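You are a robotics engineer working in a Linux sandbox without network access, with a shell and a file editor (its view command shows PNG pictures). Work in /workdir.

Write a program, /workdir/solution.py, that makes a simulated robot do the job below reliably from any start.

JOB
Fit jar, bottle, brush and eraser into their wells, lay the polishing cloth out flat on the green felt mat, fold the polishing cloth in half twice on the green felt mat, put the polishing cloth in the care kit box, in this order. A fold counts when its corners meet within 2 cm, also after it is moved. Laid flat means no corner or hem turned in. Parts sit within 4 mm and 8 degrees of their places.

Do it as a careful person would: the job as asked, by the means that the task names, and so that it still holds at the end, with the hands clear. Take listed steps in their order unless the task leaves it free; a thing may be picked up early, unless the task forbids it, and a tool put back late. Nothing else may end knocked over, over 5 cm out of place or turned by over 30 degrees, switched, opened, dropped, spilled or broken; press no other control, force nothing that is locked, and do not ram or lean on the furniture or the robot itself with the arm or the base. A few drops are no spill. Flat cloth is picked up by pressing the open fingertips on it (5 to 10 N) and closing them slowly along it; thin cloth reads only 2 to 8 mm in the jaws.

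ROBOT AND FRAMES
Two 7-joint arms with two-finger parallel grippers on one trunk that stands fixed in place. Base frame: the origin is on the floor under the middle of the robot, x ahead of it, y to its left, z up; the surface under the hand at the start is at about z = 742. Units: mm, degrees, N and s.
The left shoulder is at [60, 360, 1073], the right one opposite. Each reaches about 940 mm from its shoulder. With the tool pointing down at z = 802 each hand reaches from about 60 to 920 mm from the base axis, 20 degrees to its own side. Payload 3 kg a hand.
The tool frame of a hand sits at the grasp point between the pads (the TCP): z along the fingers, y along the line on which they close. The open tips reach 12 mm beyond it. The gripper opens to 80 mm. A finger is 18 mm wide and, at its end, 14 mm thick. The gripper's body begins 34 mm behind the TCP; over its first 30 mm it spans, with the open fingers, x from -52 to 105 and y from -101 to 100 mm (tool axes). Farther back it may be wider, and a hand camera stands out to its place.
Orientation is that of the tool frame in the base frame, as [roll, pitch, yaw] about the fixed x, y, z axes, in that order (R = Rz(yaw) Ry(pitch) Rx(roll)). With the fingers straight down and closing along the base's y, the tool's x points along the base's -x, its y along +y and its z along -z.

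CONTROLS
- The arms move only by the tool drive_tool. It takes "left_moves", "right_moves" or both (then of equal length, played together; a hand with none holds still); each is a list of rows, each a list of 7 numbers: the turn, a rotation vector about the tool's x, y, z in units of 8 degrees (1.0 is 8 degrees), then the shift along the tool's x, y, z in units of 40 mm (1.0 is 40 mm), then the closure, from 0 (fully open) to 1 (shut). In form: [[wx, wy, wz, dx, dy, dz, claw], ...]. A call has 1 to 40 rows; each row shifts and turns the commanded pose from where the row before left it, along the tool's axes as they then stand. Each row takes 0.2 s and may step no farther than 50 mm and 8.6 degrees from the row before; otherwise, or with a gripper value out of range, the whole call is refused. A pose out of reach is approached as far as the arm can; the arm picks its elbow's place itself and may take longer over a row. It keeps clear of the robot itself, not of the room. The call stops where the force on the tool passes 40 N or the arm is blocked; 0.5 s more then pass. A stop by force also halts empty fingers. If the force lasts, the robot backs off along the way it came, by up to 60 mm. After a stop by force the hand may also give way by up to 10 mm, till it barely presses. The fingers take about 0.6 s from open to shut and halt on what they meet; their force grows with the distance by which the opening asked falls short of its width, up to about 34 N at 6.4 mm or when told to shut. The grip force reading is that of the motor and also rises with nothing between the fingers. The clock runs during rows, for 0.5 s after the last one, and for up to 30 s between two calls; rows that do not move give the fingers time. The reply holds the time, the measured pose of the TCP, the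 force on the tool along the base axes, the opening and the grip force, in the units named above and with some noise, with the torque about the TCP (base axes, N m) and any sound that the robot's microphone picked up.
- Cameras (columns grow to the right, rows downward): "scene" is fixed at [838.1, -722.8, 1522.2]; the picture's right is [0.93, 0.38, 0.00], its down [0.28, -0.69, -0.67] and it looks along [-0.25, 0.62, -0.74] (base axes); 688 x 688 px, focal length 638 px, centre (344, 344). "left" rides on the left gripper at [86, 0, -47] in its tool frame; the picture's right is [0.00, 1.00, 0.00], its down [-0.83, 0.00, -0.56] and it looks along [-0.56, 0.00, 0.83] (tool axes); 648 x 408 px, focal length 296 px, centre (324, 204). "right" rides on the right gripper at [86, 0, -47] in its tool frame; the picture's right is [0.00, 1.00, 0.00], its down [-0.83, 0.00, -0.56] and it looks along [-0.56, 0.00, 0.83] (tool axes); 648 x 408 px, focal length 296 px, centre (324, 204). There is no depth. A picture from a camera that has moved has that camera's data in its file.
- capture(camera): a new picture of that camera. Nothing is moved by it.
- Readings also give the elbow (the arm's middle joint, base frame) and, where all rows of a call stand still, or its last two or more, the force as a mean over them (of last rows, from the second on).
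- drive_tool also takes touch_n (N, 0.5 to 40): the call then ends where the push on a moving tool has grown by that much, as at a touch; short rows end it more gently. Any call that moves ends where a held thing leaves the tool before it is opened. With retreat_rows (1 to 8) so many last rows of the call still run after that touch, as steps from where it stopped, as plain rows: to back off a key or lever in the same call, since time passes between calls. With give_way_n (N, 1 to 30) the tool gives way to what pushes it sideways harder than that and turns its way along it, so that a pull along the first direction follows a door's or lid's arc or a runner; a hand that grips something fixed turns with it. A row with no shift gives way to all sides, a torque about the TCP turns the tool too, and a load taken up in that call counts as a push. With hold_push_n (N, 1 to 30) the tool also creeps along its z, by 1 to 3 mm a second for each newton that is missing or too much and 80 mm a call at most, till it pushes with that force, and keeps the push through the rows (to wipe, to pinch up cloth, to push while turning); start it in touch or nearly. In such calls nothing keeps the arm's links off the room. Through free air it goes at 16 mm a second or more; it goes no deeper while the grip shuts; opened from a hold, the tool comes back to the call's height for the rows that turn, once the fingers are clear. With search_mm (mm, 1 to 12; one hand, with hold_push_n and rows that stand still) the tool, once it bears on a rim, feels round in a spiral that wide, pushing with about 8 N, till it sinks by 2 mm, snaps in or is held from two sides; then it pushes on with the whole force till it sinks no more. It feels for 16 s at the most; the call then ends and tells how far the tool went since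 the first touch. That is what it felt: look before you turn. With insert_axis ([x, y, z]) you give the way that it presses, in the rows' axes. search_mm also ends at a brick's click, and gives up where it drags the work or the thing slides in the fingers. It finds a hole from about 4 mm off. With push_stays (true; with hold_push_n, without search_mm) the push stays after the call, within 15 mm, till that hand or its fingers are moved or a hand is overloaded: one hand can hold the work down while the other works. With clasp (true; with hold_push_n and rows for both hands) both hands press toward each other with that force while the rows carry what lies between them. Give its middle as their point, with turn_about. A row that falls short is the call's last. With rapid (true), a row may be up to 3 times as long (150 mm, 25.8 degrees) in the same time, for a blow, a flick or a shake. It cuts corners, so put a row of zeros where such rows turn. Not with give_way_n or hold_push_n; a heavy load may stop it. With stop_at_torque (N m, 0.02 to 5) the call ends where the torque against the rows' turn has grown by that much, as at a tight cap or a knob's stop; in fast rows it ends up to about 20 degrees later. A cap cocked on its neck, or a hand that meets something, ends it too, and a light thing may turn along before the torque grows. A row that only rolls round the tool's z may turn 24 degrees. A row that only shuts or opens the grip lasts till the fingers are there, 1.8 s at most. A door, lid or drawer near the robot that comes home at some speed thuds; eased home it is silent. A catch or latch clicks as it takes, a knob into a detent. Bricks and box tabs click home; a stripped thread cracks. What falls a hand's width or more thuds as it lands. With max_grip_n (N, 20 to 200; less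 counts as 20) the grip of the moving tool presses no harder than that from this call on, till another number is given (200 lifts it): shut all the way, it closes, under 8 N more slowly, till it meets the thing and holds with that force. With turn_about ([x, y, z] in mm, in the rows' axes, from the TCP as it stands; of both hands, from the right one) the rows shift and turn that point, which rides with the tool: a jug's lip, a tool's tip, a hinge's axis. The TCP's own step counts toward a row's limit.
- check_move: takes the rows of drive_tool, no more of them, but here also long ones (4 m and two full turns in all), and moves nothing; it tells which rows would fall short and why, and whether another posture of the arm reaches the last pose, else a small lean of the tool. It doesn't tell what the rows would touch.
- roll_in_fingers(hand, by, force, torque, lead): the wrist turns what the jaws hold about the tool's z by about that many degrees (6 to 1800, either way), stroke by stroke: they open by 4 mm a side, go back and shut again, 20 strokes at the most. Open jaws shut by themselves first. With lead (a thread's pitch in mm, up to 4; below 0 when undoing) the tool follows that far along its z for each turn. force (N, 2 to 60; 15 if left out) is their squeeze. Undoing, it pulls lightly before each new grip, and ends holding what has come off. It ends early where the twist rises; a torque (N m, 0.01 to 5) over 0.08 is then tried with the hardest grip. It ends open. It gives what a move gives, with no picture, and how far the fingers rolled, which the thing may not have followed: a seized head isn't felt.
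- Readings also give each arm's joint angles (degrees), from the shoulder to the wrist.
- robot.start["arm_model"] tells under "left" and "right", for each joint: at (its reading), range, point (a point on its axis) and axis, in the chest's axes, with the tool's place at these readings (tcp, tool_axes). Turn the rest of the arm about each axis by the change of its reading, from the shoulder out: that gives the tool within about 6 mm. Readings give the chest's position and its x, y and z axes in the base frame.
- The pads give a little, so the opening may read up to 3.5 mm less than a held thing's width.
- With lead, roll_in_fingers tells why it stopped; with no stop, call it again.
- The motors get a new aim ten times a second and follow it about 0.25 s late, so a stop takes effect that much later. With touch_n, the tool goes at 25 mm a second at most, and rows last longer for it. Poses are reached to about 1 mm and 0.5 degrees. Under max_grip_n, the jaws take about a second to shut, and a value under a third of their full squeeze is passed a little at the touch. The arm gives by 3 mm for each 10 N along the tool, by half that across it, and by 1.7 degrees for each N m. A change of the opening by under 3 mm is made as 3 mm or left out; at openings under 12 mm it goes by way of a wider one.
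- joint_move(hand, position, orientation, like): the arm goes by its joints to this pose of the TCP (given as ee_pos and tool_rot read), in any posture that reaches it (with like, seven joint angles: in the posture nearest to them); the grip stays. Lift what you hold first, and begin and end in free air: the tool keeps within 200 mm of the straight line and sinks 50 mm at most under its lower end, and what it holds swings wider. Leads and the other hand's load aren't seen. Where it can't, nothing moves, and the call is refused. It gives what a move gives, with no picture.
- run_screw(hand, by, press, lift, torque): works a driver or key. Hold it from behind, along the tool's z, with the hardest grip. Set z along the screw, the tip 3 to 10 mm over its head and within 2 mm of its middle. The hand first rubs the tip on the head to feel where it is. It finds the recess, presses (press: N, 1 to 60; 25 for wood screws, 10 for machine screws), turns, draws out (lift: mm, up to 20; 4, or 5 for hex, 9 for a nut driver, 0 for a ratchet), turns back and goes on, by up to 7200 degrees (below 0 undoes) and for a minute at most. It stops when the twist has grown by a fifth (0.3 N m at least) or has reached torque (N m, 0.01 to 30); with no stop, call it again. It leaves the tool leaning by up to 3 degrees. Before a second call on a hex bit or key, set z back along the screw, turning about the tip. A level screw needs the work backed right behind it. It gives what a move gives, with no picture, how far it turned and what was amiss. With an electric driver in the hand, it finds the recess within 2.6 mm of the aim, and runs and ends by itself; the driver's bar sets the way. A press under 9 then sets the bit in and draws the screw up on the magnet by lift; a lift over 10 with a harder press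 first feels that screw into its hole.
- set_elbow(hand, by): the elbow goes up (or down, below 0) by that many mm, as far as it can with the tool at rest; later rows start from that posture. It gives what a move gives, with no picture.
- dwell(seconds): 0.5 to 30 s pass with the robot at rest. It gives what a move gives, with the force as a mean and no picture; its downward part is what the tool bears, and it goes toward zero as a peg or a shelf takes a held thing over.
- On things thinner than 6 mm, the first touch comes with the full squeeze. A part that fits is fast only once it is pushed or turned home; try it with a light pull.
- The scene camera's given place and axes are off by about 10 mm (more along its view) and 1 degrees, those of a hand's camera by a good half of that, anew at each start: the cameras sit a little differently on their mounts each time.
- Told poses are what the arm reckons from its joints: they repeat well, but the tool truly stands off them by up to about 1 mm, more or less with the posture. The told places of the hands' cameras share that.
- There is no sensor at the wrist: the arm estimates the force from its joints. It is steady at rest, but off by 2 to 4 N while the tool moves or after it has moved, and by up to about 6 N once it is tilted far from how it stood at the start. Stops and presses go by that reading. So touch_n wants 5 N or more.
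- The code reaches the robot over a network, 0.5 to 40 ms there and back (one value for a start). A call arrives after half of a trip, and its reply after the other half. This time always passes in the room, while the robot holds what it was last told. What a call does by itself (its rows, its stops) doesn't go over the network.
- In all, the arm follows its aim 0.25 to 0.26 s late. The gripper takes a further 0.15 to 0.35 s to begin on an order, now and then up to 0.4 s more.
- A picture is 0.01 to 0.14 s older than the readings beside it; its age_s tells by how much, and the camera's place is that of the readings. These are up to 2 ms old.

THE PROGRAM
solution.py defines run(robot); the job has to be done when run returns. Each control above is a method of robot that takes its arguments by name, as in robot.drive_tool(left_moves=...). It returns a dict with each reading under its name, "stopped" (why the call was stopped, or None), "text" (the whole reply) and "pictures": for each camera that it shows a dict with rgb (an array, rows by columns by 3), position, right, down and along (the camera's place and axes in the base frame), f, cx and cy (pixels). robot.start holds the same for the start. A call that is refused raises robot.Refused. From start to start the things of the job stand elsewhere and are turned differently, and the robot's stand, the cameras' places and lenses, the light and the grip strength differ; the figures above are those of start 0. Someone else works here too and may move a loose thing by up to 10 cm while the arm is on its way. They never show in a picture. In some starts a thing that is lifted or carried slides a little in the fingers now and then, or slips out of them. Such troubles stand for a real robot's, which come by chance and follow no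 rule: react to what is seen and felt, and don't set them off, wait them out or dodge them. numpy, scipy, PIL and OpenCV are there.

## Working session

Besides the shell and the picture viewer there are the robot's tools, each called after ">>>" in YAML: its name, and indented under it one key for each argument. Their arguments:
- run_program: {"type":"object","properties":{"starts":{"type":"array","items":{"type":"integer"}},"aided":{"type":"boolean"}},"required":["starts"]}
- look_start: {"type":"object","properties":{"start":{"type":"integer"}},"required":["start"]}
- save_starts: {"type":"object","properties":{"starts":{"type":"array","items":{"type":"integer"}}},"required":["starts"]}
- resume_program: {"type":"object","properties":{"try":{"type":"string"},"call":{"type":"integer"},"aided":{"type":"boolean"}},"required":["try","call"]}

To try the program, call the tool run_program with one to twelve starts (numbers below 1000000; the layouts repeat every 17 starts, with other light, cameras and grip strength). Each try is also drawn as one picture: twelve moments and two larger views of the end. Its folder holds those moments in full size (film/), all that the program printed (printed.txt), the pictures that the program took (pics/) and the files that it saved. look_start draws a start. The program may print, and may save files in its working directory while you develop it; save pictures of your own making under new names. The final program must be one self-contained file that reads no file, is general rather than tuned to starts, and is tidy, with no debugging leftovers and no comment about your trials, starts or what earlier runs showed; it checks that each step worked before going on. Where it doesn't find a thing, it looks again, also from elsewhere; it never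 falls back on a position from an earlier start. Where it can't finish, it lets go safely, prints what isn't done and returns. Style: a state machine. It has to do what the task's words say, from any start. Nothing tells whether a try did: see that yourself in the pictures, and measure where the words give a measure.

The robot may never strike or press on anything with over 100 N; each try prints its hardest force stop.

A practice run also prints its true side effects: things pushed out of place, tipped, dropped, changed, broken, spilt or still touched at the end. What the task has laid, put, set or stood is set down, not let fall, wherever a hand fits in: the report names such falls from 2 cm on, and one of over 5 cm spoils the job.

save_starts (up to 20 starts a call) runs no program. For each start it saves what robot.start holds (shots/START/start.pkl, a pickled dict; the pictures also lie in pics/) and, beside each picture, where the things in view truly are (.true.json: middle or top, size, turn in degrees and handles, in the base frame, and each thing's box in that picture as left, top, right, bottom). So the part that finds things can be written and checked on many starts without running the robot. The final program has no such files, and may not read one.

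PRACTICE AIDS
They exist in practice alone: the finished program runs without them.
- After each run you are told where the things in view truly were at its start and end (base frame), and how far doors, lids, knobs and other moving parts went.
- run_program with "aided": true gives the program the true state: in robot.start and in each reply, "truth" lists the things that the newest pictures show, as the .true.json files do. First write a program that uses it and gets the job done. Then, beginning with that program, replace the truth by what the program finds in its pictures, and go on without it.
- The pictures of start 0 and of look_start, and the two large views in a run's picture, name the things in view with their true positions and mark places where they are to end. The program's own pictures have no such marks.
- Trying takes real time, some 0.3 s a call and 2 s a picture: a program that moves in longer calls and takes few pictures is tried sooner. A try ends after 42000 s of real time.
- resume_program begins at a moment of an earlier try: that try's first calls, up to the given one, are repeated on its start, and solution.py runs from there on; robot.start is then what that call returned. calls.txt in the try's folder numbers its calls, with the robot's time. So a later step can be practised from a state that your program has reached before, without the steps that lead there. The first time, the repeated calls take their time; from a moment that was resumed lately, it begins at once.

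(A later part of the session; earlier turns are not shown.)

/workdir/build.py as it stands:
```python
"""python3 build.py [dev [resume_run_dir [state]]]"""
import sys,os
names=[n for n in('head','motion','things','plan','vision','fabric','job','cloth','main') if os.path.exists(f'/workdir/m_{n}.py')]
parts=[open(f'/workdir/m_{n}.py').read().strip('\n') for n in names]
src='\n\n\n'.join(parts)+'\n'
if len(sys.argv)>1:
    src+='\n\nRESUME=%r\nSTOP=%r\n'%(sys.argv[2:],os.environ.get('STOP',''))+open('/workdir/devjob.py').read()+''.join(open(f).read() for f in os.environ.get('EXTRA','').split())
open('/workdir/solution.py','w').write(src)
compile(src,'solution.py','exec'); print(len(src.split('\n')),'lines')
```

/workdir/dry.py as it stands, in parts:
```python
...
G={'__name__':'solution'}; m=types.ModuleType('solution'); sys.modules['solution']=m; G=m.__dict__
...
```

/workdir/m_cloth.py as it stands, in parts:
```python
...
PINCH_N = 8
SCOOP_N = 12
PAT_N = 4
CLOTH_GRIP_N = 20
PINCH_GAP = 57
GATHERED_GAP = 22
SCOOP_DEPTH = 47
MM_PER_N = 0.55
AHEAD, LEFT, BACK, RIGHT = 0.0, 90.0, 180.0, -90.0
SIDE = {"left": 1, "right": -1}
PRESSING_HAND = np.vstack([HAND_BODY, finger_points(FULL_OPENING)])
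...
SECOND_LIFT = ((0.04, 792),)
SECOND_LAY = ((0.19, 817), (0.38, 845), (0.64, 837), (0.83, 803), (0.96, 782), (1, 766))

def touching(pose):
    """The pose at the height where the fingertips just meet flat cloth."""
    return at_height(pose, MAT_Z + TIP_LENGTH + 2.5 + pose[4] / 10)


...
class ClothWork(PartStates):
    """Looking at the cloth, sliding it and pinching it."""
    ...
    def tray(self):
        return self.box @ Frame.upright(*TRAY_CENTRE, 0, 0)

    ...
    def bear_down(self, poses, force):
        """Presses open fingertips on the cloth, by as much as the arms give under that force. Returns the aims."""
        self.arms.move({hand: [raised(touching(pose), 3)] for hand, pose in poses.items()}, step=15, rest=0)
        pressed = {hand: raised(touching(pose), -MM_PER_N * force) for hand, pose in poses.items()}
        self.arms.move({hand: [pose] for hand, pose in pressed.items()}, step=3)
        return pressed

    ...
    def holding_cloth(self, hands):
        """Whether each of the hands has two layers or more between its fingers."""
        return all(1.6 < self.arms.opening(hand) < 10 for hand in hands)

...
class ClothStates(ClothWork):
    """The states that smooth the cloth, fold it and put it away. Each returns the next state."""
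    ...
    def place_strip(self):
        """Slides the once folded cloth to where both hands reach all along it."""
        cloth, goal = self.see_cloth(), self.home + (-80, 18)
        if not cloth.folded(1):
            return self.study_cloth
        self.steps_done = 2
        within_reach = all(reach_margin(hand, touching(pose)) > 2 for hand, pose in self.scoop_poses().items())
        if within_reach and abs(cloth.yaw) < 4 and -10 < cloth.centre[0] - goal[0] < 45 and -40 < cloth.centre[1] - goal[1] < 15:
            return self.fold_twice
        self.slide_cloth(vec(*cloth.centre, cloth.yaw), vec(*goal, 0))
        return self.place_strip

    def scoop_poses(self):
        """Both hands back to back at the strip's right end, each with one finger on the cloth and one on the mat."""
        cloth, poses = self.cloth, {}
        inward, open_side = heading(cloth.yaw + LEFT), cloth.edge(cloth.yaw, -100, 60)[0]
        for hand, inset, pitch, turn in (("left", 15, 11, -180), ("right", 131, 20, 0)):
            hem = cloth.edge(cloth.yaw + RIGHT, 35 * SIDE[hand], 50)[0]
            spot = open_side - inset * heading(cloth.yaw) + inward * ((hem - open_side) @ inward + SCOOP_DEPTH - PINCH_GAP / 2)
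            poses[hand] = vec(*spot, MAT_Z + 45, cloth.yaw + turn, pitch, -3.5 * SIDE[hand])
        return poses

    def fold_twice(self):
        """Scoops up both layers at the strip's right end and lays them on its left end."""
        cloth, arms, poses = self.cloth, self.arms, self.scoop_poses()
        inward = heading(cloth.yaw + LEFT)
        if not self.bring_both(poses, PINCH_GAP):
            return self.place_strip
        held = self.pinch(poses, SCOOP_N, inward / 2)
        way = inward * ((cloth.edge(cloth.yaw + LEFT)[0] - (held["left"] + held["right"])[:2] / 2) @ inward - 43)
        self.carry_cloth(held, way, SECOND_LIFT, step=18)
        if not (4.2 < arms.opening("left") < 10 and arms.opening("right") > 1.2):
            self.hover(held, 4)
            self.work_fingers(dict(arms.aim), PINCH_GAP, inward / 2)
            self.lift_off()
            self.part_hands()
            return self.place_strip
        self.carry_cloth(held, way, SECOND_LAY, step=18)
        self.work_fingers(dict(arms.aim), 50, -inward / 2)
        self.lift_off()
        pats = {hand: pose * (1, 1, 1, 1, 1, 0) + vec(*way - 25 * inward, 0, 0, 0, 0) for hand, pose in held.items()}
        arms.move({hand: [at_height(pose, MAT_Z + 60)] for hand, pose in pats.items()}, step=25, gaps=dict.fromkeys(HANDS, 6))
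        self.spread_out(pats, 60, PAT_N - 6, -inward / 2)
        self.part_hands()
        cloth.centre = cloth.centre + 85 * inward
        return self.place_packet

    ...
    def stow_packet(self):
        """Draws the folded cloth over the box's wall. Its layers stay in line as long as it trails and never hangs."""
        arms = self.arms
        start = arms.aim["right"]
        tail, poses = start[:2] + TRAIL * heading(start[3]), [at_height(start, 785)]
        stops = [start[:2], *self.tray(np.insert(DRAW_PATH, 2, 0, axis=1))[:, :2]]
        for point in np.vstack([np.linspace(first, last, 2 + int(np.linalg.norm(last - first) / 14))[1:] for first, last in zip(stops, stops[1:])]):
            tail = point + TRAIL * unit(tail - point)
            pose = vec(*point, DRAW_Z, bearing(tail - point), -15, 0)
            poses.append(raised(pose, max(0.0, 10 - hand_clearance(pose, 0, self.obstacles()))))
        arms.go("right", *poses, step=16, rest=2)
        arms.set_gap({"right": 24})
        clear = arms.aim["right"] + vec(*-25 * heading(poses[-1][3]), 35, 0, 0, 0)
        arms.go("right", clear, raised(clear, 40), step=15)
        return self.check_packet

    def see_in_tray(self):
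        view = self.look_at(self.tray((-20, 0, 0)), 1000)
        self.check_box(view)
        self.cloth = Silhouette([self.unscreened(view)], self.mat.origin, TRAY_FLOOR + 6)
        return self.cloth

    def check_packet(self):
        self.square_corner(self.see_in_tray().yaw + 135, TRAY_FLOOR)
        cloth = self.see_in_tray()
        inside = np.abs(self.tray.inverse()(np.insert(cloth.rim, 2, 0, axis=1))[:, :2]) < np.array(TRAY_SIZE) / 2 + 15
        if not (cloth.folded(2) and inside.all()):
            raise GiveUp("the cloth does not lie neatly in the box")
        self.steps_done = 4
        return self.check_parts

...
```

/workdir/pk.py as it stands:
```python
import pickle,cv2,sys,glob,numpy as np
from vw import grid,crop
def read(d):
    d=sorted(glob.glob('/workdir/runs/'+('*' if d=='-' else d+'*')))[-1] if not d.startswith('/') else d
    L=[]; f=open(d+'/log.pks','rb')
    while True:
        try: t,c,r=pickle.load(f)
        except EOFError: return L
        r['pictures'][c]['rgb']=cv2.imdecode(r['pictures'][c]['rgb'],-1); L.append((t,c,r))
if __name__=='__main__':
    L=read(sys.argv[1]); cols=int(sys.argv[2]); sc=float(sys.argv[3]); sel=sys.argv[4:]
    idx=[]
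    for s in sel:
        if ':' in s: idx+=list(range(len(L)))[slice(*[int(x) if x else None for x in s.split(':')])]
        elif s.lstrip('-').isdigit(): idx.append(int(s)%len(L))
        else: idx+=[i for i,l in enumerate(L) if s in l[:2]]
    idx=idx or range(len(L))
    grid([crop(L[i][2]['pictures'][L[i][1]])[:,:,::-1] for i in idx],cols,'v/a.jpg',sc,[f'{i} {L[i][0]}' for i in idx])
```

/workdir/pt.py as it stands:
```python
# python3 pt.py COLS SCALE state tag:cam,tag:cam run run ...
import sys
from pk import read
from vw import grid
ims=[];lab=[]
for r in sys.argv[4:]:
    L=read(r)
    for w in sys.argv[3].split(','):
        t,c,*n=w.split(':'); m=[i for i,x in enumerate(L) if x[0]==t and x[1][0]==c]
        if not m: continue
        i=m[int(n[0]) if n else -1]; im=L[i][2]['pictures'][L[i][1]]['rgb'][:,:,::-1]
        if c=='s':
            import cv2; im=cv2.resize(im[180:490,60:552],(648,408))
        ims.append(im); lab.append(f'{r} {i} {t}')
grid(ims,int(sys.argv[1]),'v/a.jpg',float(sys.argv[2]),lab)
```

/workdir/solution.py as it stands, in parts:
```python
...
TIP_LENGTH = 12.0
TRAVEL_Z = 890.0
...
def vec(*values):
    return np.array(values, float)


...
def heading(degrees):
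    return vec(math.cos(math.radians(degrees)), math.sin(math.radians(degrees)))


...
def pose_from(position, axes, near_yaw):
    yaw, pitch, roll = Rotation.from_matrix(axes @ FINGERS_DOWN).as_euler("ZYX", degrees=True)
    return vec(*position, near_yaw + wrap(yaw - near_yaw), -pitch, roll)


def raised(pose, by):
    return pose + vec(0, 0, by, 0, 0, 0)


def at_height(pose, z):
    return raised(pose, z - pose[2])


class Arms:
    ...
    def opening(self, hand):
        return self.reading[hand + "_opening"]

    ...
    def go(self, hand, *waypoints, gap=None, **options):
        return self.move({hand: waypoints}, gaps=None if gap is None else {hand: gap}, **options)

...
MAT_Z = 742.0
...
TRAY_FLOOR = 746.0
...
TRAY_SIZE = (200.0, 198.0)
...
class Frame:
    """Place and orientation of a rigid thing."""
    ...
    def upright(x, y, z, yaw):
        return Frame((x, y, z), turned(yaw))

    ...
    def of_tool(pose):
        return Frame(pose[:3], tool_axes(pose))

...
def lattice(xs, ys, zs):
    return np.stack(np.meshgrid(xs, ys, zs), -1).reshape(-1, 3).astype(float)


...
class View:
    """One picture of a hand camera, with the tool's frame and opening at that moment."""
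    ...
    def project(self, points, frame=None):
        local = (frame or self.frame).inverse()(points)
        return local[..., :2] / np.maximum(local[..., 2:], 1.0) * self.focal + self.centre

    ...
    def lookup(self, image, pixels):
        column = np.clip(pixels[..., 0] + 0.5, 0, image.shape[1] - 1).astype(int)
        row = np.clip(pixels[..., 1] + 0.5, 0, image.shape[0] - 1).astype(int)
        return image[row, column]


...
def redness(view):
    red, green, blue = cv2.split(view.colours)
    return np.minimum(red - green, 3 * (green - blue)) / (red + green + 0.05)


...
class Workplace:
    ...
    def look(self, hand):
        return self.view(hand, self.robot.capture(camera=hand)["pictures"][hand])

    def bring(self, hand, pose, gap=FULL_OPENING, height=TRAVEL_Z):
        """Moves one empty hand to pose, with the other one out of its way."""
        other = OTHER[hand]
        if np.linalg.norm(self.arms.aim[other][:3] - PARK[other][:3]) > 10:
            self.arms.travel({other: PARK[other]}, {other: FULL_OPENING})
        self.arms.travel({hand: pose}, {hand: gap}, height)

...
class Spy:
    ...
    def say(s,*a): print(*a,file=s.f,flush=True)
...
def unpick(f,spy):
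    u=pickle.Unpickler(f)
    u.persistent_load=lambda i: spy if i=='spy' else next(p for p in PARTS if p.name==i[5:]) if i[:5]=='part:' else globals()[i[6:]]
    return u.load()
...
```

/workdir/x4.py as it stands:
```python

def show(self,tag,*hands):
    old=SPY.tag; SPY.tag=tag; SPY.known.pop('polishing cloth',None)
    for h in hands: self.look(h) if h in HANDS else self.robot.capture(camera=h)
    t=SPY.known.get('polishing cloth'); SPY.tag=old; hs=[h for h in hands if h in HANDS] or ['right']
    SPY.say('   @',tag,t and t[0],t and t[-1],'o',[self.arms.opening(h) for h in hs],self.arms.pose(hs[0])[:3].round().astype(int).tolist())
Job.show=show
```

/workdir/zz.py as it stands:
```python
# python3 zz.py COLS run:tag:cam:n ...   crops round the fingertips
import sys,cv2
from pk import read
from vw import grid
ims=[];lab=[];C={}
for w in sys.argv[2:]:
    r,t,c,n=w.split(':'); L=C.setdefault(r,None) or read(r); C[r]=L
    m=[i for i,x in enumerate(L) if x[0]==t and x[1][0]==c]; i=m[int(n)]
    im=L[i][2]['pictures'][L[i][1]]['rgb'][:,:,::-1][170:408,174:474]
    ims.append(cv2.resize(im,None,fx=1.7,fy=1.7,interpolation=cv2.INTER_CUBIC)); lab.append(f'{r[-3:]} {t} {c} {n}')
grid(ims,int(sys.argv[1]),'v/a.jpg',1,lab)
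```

View /workdir/v/a.jpg

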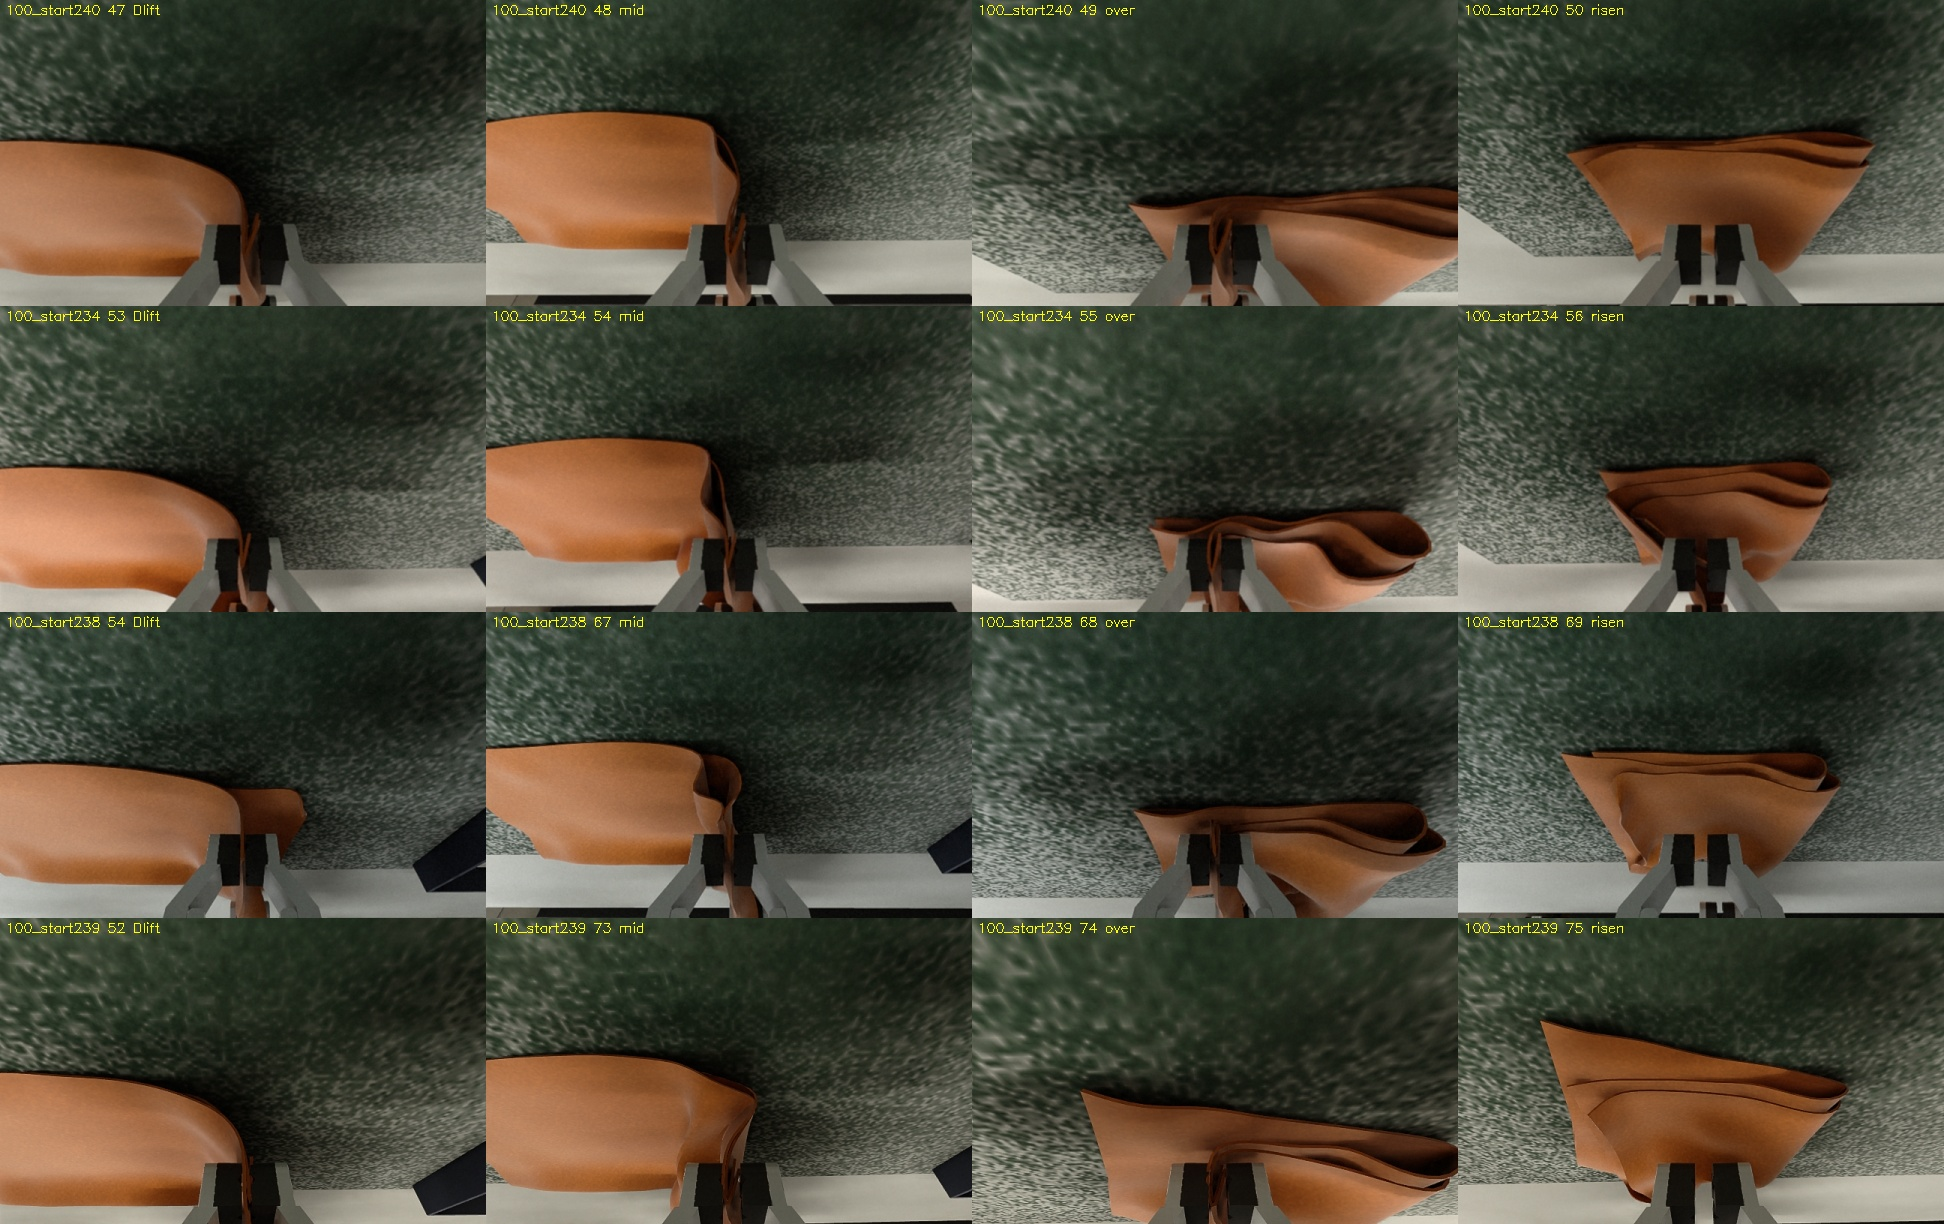

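```bash
cd /workdir && python3 zz.py 4 094_start174:Dgath:l:0 094_start180:Dgath:l:0 094_start181:Dgath:l:0 094_start182:Dgath:l:0 094_start174:Dlift:l:0 094_start180:Dlift:l:0 094_start181:Dlift:l:0 094_start182:Dlift:l:0 094_start173:Dgath:l:0 094_start179:Dgath:l:0 094_start176:Dgath:l:0 100_start237:Dlift:l:0; awk '/^== fold_twice/{on=1} on&&/^#/{print} /Dlift/{if(on)exit}' runs/100_start238/trace.txt | cut -c1-420
```

```text
#212 t=288.3 real 0 n=1   | l [580.7, 99.1, 1029.8] [-180.0, -20.2, 166.3] F[-1.1, -1.2, -0.1] o79.9 g0 | r [429.7, -440.8, 1000.0] [179.9, 0.2, 180.0] F[-1.0, 1.7, -1.4] o79.9 g0
#213 t=293.4 real 3 n=23   | l [650.6, -31.5, 890.8] [-176.3, 11.0, -2.7] F[-2.6, -0.2, 0.8] o57.1 g0 | r [453.1, -25.9, 889.2] [176.4, 19.9, 177.1] F[-2.2, 1.4, -3.0] o57.4 g0
#214 pic 52 left fold_twice
#215 pic 53 right fold_twice
#216 t=295.2 real 1 n=6   | l [651.2, -31.4, 787.4] [-176.4, 10.9, -2.6] F[-2.3, -0.7, -0.6] o57.1 g0 | r [533.4, -30.8, 786.0] [176.4, 19.9, 177.1] F[-0.5, 1.6, -1.5] o57.4 g0
#217 t=296.1 real 1 n=2   | l [651.1, -31.6, 761.9] [-176.4, 10.9, -2.6] F[-1.3, -1.2, 0.1] o57.1 g0 | r [533.5, -30.1, 760.7] [176.4, 19.9, 177.1] F[-0.6, 2.0, -0.6] o57.4 g0
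#218 t=297.6 real 4 n=5   | l [651.3, -31.3, 756.9] [-177.2, 10.6, -2.9] F[-5.0, 1.1, 9.5] o56.8 g0 | r [533.3, -30.2, 757.9] [177.4, 20.0, 177.4] F[-2.8, -1.1, 15.0] o57.8 g1
#219 t=299.5 real 7 n=8 {'max_grip_n': 200} stopped in row 8 (right hand): the force on the tool passed its limit at 52 N (the readings are from after the stop); the commanded pose is now the measured one | l [652.7, -18.1, 757.0] [-176.6, 10.5, -3.3] F[-2.7, -0.4, 1.7] o14.2 g4 | r [535.1, -17.2, 757.9] [177.5, 19.8, 177.5] F[-0.6, 1.6, 2.5] o15.2 g2 stops so far: 1, the hardest at 52 N
#220 t=300.4 real 3 n=2   | l [650.8, -13.2, 756.7] [-177.0, 10.9, -2.6] F[-1.7, -3.0, 9.5] o14.2 g3 | r [535.6, -10.7, 757.4] [176.5, 20.2, 177.0] F[-1.5, -3.2, 13.4] o14.5 g0 stops so far: 1, the hardest at 52 N
#221 t=301.6 real 4 n=3   | l [650.5, -8.9, 757.2] [-176.7, 11.3, -2.5] F[-3.0, -1.8, 1.3] o14.2 g3 | r [534.4, -8.8, 758.3] [176.7, 20.1, 177.2] F[0.0, 0.7, 0.8] o14.9 g1 stops so far: 1, the hardest at 52 N
#222 t=303.6 real 8 n=1 {'max_grip_n': 20}  | l [650.5, -9.0, 757.5] [-176.6, 11.2, -2.5] F[-3.0, -1.6, 2.0] o2.6 g21 | r [534.4, -8.9, 759.0] [176.6, 20.1, 177.2] F[1.1, 1.5, 0.6] o3.3 g22 stops so far: 1, the hardest at 52 N
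#223 t=304.8 real 5 n=3   | l [649.9, 0.1, 791.1] [-179.8, 11.1, -2.3] F[-2.7, 0.2, 0.2] o2.6 g21 | r [534.4, -0.5, 791.8] [179.6, 20.1, 177.4] F[0.3, 1.6, -1.5] o3.3 g21 stops so far: 1, the hardest at 52 N
#224 pic 54 left Dlift
```

View /workdir/v/a.jpg

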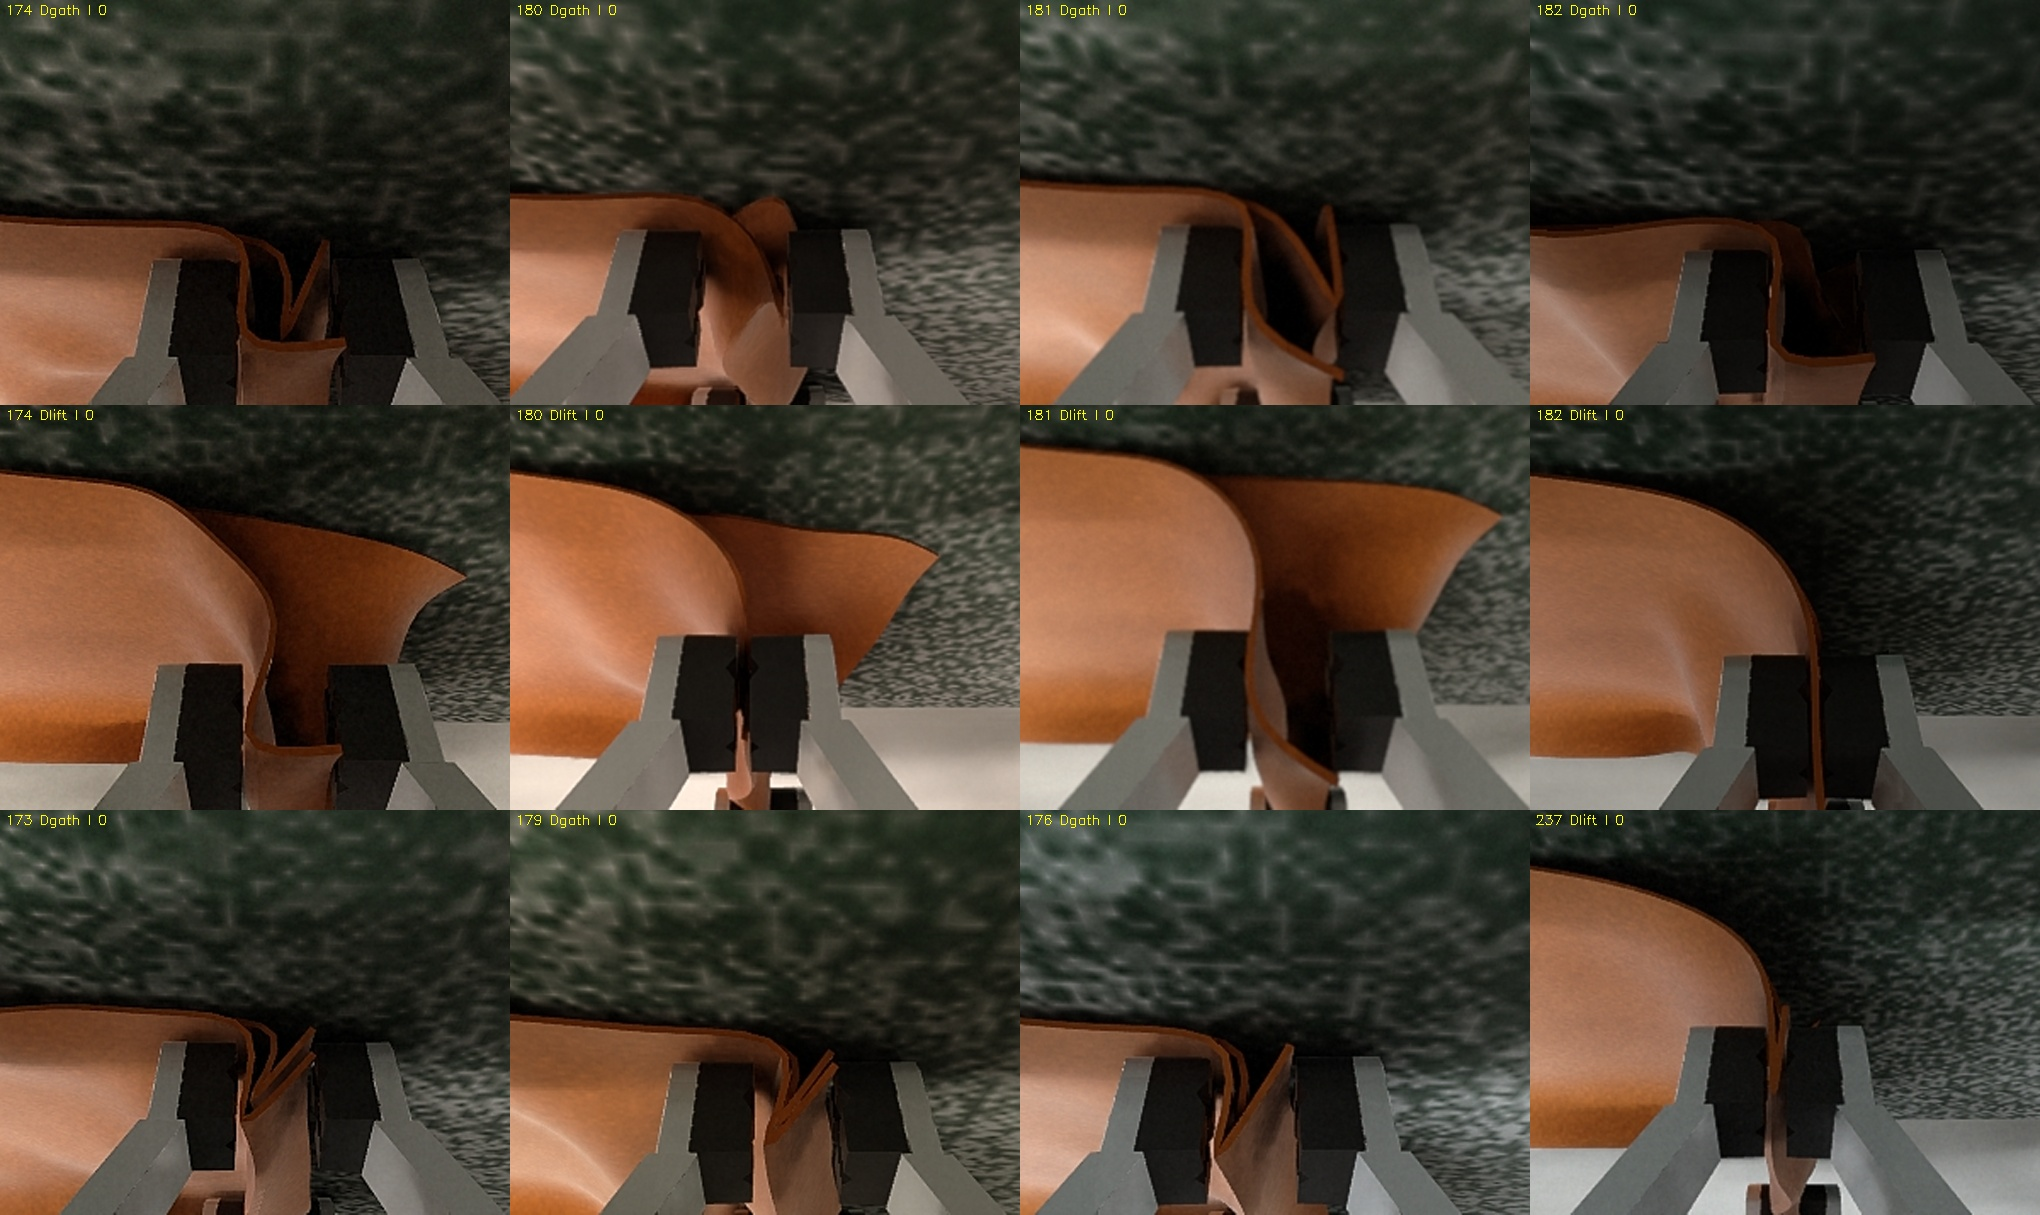

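```bash
cd /workdir && cat > pk2.py <<'E'
# corners relative to c0 at every look from the pat on, in the packet's own frame (u: along fold-2 flip, v: toward the open edge)
import sys,glob,re,numpy as np
for d in sorted(sum([glob.glob('/workdir/runs/'+r+'*') for r in sys.argv[1:]],[])):
    st='';on=False;out=[]
    for l in open(d+'/trace.txt'):
        if l.startswith('=='):
            st=l.split()[1]
            if st=='fold_twice': out=[]
            on=on or st=='place_packet'
        m=re.match(r'\s+truth polishing cloth (\[\[.*\]\])(.*)',l)
        if m and (on or st=='fold_twice'):
            C=np.array(eval(m[1])); M=max(np.linalg.norm(a-b) for a in C for b in C); D=(C[1:]-C[0])[:,:2]
            if st.startswith(('check','knock','jog')): D=D@np.array([[0,-1],[1,0]])
            t='%s %s M%d'%(st[:2],' '.join('%d,%d'%tuple(p) for p in D),M)
            if st=='fold_twice': out=[t]
            elif not out or out[-1][3:]!=t[3:]: out.append(t)
    print(d[-3:],' | '.join(out))
E
python3 pk2.py 100 094; for s in 233 241 243 244; do awk '/^== check_packet/{on=1} /^== check_parts/{exit} on' runs/100_start$s/trace.txt | grep -c '^#'; done;  python3 pt.py 4 0.75 take_packet:r:-1,check_packet:r:0,check_packet:r:-1,check_parts:r:0 100_start233 100_start241 100_start243
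```

```text
173 fo 0,2 1,7 4,8 M12 | ch 16,-26 -12,0 -11,5 M41
174 fo -118,-78 7,5 1,11 M150 | ch -94,-110 -3,-3 -8,2 M144
175 fo 0,0 10,8 6,6 M13 | ch -2,-16 -2,-6 -4,-4 M18
176 fo 4,3 13,12 6,4 M17 | ch -2,-2 -1,7 -7,-2 M12
177 fo 1,8 3,13 2,9 M15 | ch -6,1 -6,6 -6,2 M11
178 
179 fo -1,1 2,8 3,5 M10 | ch -7,-8 -7,0 -5,0 M13
180 fo -125,-110 1,15 -3,10 M178 | ch 4,-28 -3,-3 -8,-3 M28
181 fo -117,-106 7,7 6,9 M168 | ch -94,-132 -9,0 -8,2 M163
182 fo 0,35 10,40 1,7 M41 | ch -7,31 -2,39 -9,2 M39
183 fo -6,16 6,26 5,6 M26 | ch -10,11 -6,22 -6,-2 M24
184 fo -7,30 2,36 -1,5 M36 | ch -15,31 -8,35 -8,3 M35
233 fo 7,-11 10,-6 5,5 M18 | pl 7,-11 10,-7 4,4 M17 | ta -1,-10 3,-5 -1,2 M16 | ch -20,-20 -16,-13 -13,-3 M30
234 fo -12,-51 -8,21 4,4 M72 | pl -14,-46 -6,22 4,4 M68 | ta -13,-53 -1,8 1,0 M64 | ch -7,-31 -6,7 -6,-4 M43
235 fo 1,1 13,8 1,8 M16 | pl 1,-2 12,7 1,7 M16 | ta 2,-2 10,6 2,7 M12 | ch 4,-24 0,1 -8,0 M28 | ch 4,-25 0,-4 -8,-4 M25
236 fo 6,-18 6,-12 6,7 M27 | pl 5,-18 5,-12 6,8 M28 | ta -1,-19 -3,-13 -1,5 M26 | ch -9,-28 -11,-24 -11,-3 M30
237 fo 4,0 8,15 4,2 M19 | pl 5,1 9,15 4,2 M18 | ta 4,2 5,18 1,3 M20 | ch 5,9 -43,26 -9,-12 M51
238 fo -22,-12 -1,22 6,2 M40 | pl -22,-10 1,22 6,1 M39 | ta -20,-11 0,22 2,1 M38 | ch -16,-32 -18,3 -7,-10 M36 | ch -13,-36 -11,-4 -6,-12 M38
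239 fo -30,-1 -24,5 8,2 M39 | pl -28,-8 -24,-2 7,2 M38 | ta -36,-6 -32,0 -1,2 M39 | ch -37,-14 -37,-8 -11,-3 M41
240 fo 9,4 10,11 6,6 M15 | ta 6,4 7,9 5,6 M12 | ch -1,-7 -4,0 -5,-1 M10 | ch -4,-8 -7,-4 -7,-3 M14
241 fo -5,7 0,10 6,7 M14 | pl -6,7 0,9 6,7 M15 | ta -5,2 -2,2 -1,2 M8 | ch -20,-11 -17,-5 -13,-2 M23
242 fo -1,0 10,2 5,7 M13 | pl -1,0 10,1 4,6 M13 | ta -4,-3 6,-4 -1,4 M13 | ch -2,-17 0,-12 -11,-6 M19 | ch -3,-15 -3,-10 -10,-5 M18
243 fo 3,9 7,13 6,8 M16 | pl 2,10 6,12 6,8 M13 | ta 3,8 5,8 4,6 M13 | ch -8,1 -7,6 -5,2 M11 | ch -8,-5 -9,-2 -6,-4 M13
244 fo -2,-1 7,4 8,3 M16 | pl -1,-2 7,3 7,3 M14 | ta -8,-3 -2,1 -3,3 M15 | ch -14,-12 -10,-3 -10,-1 M22 | ch -10,-11 -6,-3 -7,-1 M19
6
6
20
20
```

View /workdir/v/a.jpg

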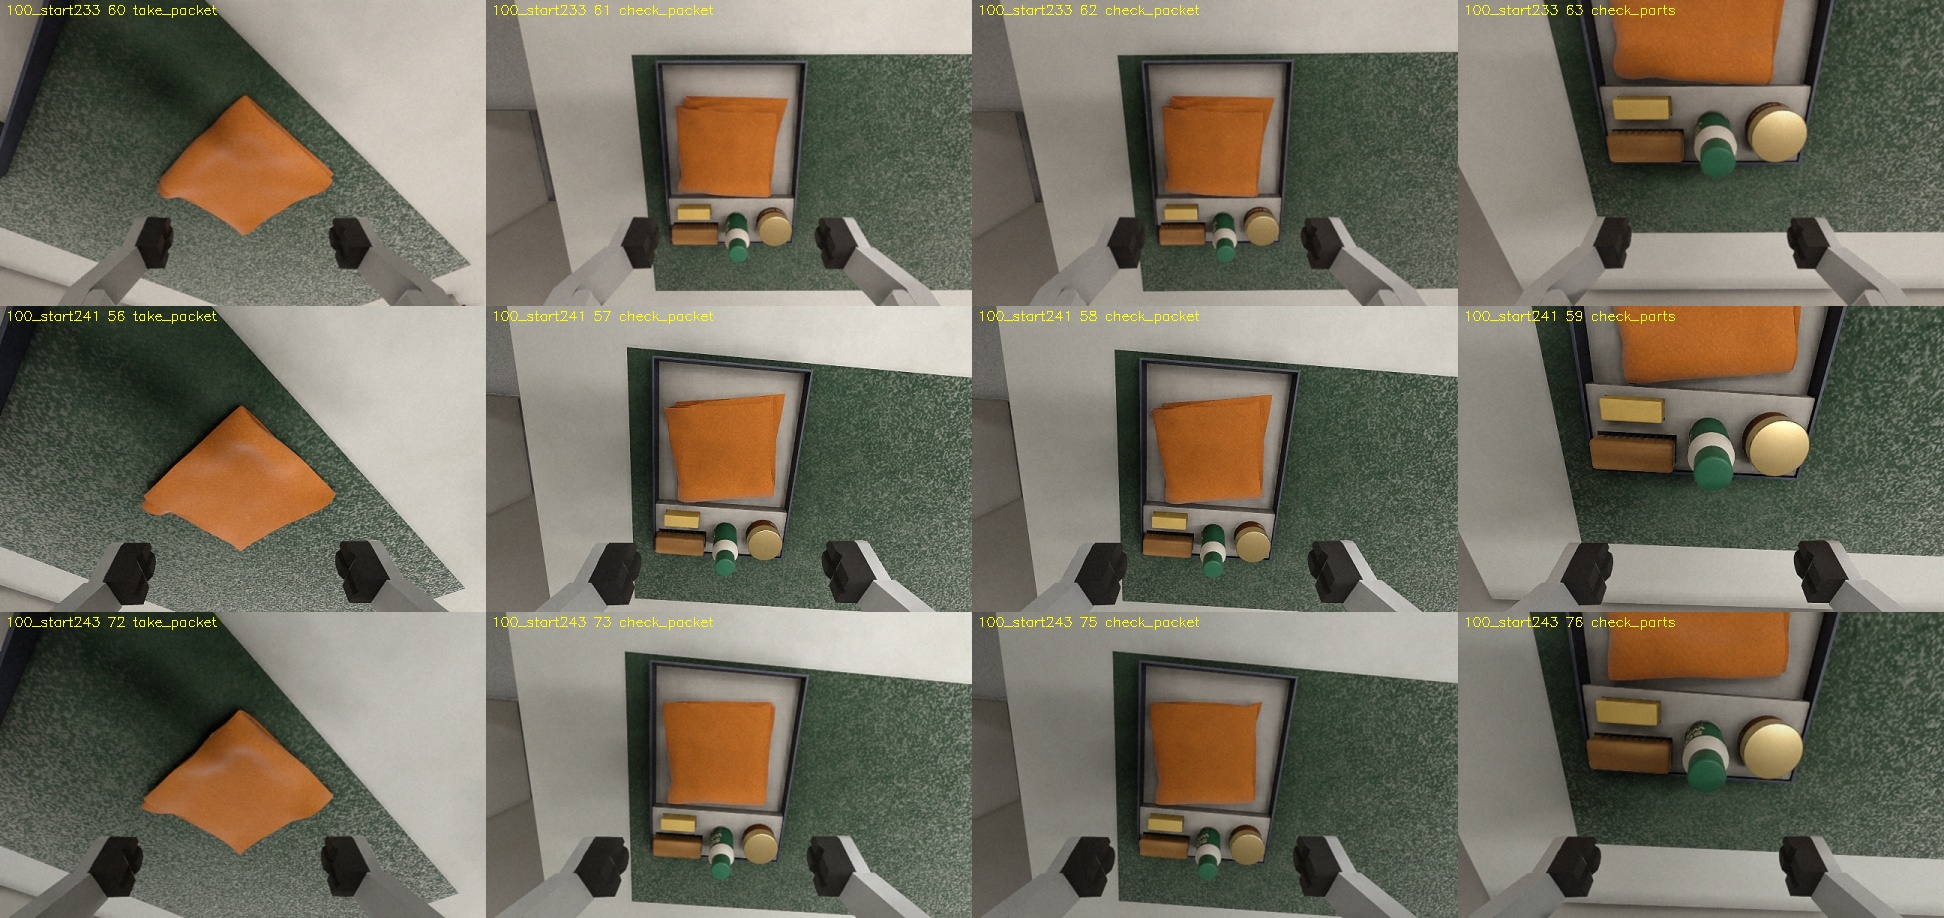

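```bash
cd /workdir && python3 - <<'E'
s=open('m_cloth.py').read()
def cut(a,b,new):
    global s
    i=s.index(a); j=s.index(b,i); s=s[:i]+new+s[j:]
def rep(a,b):
    global s
    assert s.count(a)==1,(a,s.count(a)); s=s.replace(a,b)
rep("SCOOP_N = 12\nPAT_N = 4\n",'SCOOP_N = {"left": 12, "right": 8}\nPAT_N = -2\n')
rep("SECOND_LAY = ((0.19, 817), (0.38, 845), (0.64, 837), (0.83, 803), (0.96, 782), (1, 766))","SECOND_LAY = ((0.19, 812), (0.38, 830), (0.61, 822), (0.81, 794), (0.93, 777), (1, 766))")
rep('(("left", 15, 11, -180), ("right", 131, 20, 0))','(("left", 24, 15, -180), ("right", 134, 20, 0))')
rep("self.home + (-80, 18)","self.home + (-82, 28)")
rep("-10 < cloth.centre[0] - goal[0] < 45 and -40 < cloth.centre[1] - goal[1] < 15","-8 < cloth.centre[0] - goal[0] < 45 and -50 < cloth.centre[1] - goal[1] < 15")
rep('''        pressed = {hand: raised(touching(pose), -MM_PER_N * force) for hand, pose in poses.items()}
''','''        forces = force if isinstance(force, dict) else dict.fromkeys(poses, force)
        pressed = {hand: raised(touching(pose), -MM_PER_N * forces[hand]) for hand, pose in poses.items()}
''')
rep("PAT_N - 6","PAT_N")
rep('''        if not (4.2 < arms.opening("left") < 10 and arms.opening("right") > 1.2):
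''','''        if not self.holding_cloth(["left"]) or arms.opening("right") < 1.2 or self.layer_left_lying(held["left"]):
''')
rep('''    def fold_twice(self):''','''    def layer_left_lying(self, pinched):
        """Whether cloth still lies on the mat where the left hand has lifted the strip's end."""
        spots = Frame.upright(*pinched[:2], MAT_Z + 2, self.cloth.yaw)(lattice(np.arange(-20, 10, 2), np.arange(-28, -15, 2), (0,)))
        view = self.look("left")
        pixels = view.project(spots)
        shown = view.lookup(view.clear, pixels)
        return np.sum(view.lookup(redness(view), pixels)[shown] > 0.07) > 0.3 * shown.sum()

    def fold_twice(self):''')
rep("        return self.check_packet\n","        return self.jog_packet\n")
cut("    def check_packet","        inside =",'''    def jog_packet(self):
        """Slides the folded cloth into a corner of the tray, whose walls push back the layers that stand out."""
        arms, cloth = self.arms, self.see_in_tray()
        goal = self.tray((JOG_DISTANCE - TRAY_SIZE[0] / 2, TRAY_SIZE[1] / 2 - JOG_DISTANCE, 0))[:2]
        first, last = (vec(*middle + 20 * heading(yaw - 45), TRAY_FLOOR + TIP_LENGTH + JOG_HEIGHT, yaw - 45, 0, 0)
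                       for middle, yaw in ((cloth.centre, cloth.yaw), (goal, self.box.yaw)))
        self.bring("right", at_height(first, TRAVEL_Z), 60)
        arms.go("right", raised(first, 12), step=25, rest=0)
        arms.go("right", first, step=4)
        arms.go("right", last, step=8, rest=2)
        arms.go("right", raised(last, 15), raised(last, 60), step=15, rest=0)
        return self.check_packet

    def check_packet(self):
        cloth = self.see_in_tray()
''')
rep("SCOOP_DEPTH = 47\n","SCOOP_DEPTH = 47\nJOG_DISTANCE = 70\nJOG_HEIGHT = 3\n")
open('m_cloth.py','w').write(s)
E
cat > x13.py <<'E'

import os
START=int((os.getcwd().split('start')[-1].split('/')[0] or 0) if 'start' in os.getcwd() else 0)
N=START%12
JOG_DISTANCE=(72,66,60)[N%3]
SQUARE=N//3%2
print('VARIANT',START,'jog',JOG_DISTANCE,'square',SQUARE)
if not SQUARE: ClothWork.square_corner=lambda *a: None
_carry=ClothWork.carry_cloth
def carry_cloth(self,poses,way,rows,**k):
    _carry(self,poses,way,rows,**k)
    if rows is SECOND_LAY: self.show('over','left')
    if rows is SECOND_LIFT: self.show('Dlift','left')
ClothWork.carry_cloth=carry_cloth
_spread=ClothWork.spread_out
def spread_out(self,*a):
    if SPY.tag=='fold_twice': self.show('risen','left')
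    _spread(self,*a)
    if SPY.tag=='fold_twice': self.show('after','left')
ClothWork.spread_out=spread_out
_lying=ClothStates.layer_left_lying
def lying(self,p):
    r=_lying(self,p); SPY.say('   @@ lying',r); return r
ClothStates.layer_left_lying=lying
E
EXTRA="x4.py x13.py" python3 build.py dev; cat pk.py | head -12; cat > tl2.py <<'E'
# the left-lying check on recorded Dlift pictures
import sys,glob,os,types,re,numpy as np
from pk import read
os.makedirs('/tmp/dry_start9',exist_ok=True); os.chdir('/tmp/dry_start9')
m=types.ModuleType('solution'); sys.modules['solution']=m; G=m.__dict__
exec(compile(open('/workdir/solution.py').read(),'solution.py','exec'),G); globals().update({k:v for k,v in G.items() if k[0]!='_'})
os.chdir('/workdir')
for d in sorted(sum([glob.glob('/workdir/runs/'+r+'*') for r in sys.argv[1:]],[])):
    S=sorted(glob.glob(d+'/snap_*_fold_twice.pkl'))
    if not S: continue
    st=unpick(open(S[0],'rb'),None)[1]; out=[]
    for tag,c,r in read(d.split('/')[-1]):
        if tag=='Dlift' and c=='left':
            pose=pose_from(r['left_ee_pos'],Rotation.from_euler('xyz',r['left_tool_rot'],degrees=True).as_matrix(),-180)
            view=View(st['cameras']['left'],r['pictures']['left'],Frame.of_tool(pose),r['left_opening'])
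            yaw=pose[3]+180
            spots=Frame.upright(*pose[:2]-9.5*heading(yaw+90),744,yaw)(lattice(np.arange(-20,10,2),np.arange(-28,-15,2),(0,)))
            px=view.project(spots); sh=view.lookup(view.clear,px); out.append('%d/%d o%.1f'%((view.lookup(redness(view),px)[sh]>0.07).sum(),sh.sum(),r['left_opening']))
    print(d[-3:],out)
E
python3 tl2.py 094 100; python3 dry.py 094_start183 fold_twice:fold_twice:0,633,128 fold_twice:fold_twice:0,633,140 | cut -c1-150 | grep -E "^(==|2|5|1[0-9]|20) "
```

```text
1906 lines
import pickle,cv2,sys,glob,numpy as np
from vw import grid,crop
def read(d):
    d=sorted(glob.glob('/workdir/runs/'+('*' if d=='-' else d+'*')))[-1] if not d.startswith('/') else d
    L=[]; f=open(d+'/log.pks','rb')
    while True:
        try: t,c,r=pickle.load(f)
        except EOFError: return L
        r['pictures'][c]['rgb']=cv2.imdecode(r['pictures'][c]['rgb'],-1); L.append((t,c,r))
if __name__=='__main__':
    L=read(sys.argv[1]); cols=int(sys.argv[2]); sc=float(sys.argv[3]); sel=sys.argv[4:]
    idx=[]
VARIANT 9 jog 72 square 1
173 ['0/105 o6.5']
174 ['33/105 o15.1']
175 ['0/105 o7.0']
176 ['0/105 o5.1']
177 ['0/105 o6.2']
179 ['0/105 o6.1']
180 ['32/105 o2.6']
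181 ['84/105 o14.6']
182 ['0/105 o2.7']
183 ['0/105 o6.1']
184 ['0/105 o5.8']
233 ['0/105 o6.0']
234 ['0/105 o4.9']
235 ['0/105 o5.5']
236 ['0/105 o5.1']
237 ['0/105 o3.8', '0/105 o3.5', '0/105 o2.8', '0/105 o4.2', '0/105 o4.5']
238 ['50/105 o2.6', '0/105 o3.3', '0/105 o4.0', '0/105 o4.6']
239 ['0/105 o3.4', '0/105 o3.4', '0/105 o3.4', '0/105 o3.4', '0/105 o3.4', '0/105 o7.0']
240 ['0/105 o8.0']
241 ['0/105 o6.8']
242 ['0/105 o5.3']
243 ['0/105 o5.5']
244 ['0/105 o4.9']
== fold_twice [633. 128.] 0.20389869809150696
2 23 l [685, -5, 890, -180, 15, -4] o57 reach 13 body 143 r [495, -10, 890, 0, 20, 4] o57 reach 125 body 141
5 5 l [685, -5, 751, -180, 15, -3] o57 reach 7 body 14 r [575, -10, 754, 0, 20, 3] o57 reach 136 body 7Traceback (most recent call last):
  File "/workdir/dry.py", line 35, in <module>
    try: print('->',getattr(job,state)())
                    ~~~~~~~~~~~~~~~~~~^^
  File "solution.py", line 1660, in fold_twice
    if not self.holding_cloth(["left"]) or arms.opening("right") < 1.2 or self.layer_left_lying(held["left"]):
                                                                          ~~~~~~~~~~~~~~~~~~~~~^^^^^^^^^^^^^^
  File "solution.py", line 1904, in lying
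    r=_lying(self,p); SPY.say('   @@ lying',r); return r
  File "solution.py", line 1647, in layer_left_lying
    pixels = view.project(spots)
             ^^^^^^^^^^^^
AttributeError: 'NoneType' object has no attribute 'project'
```

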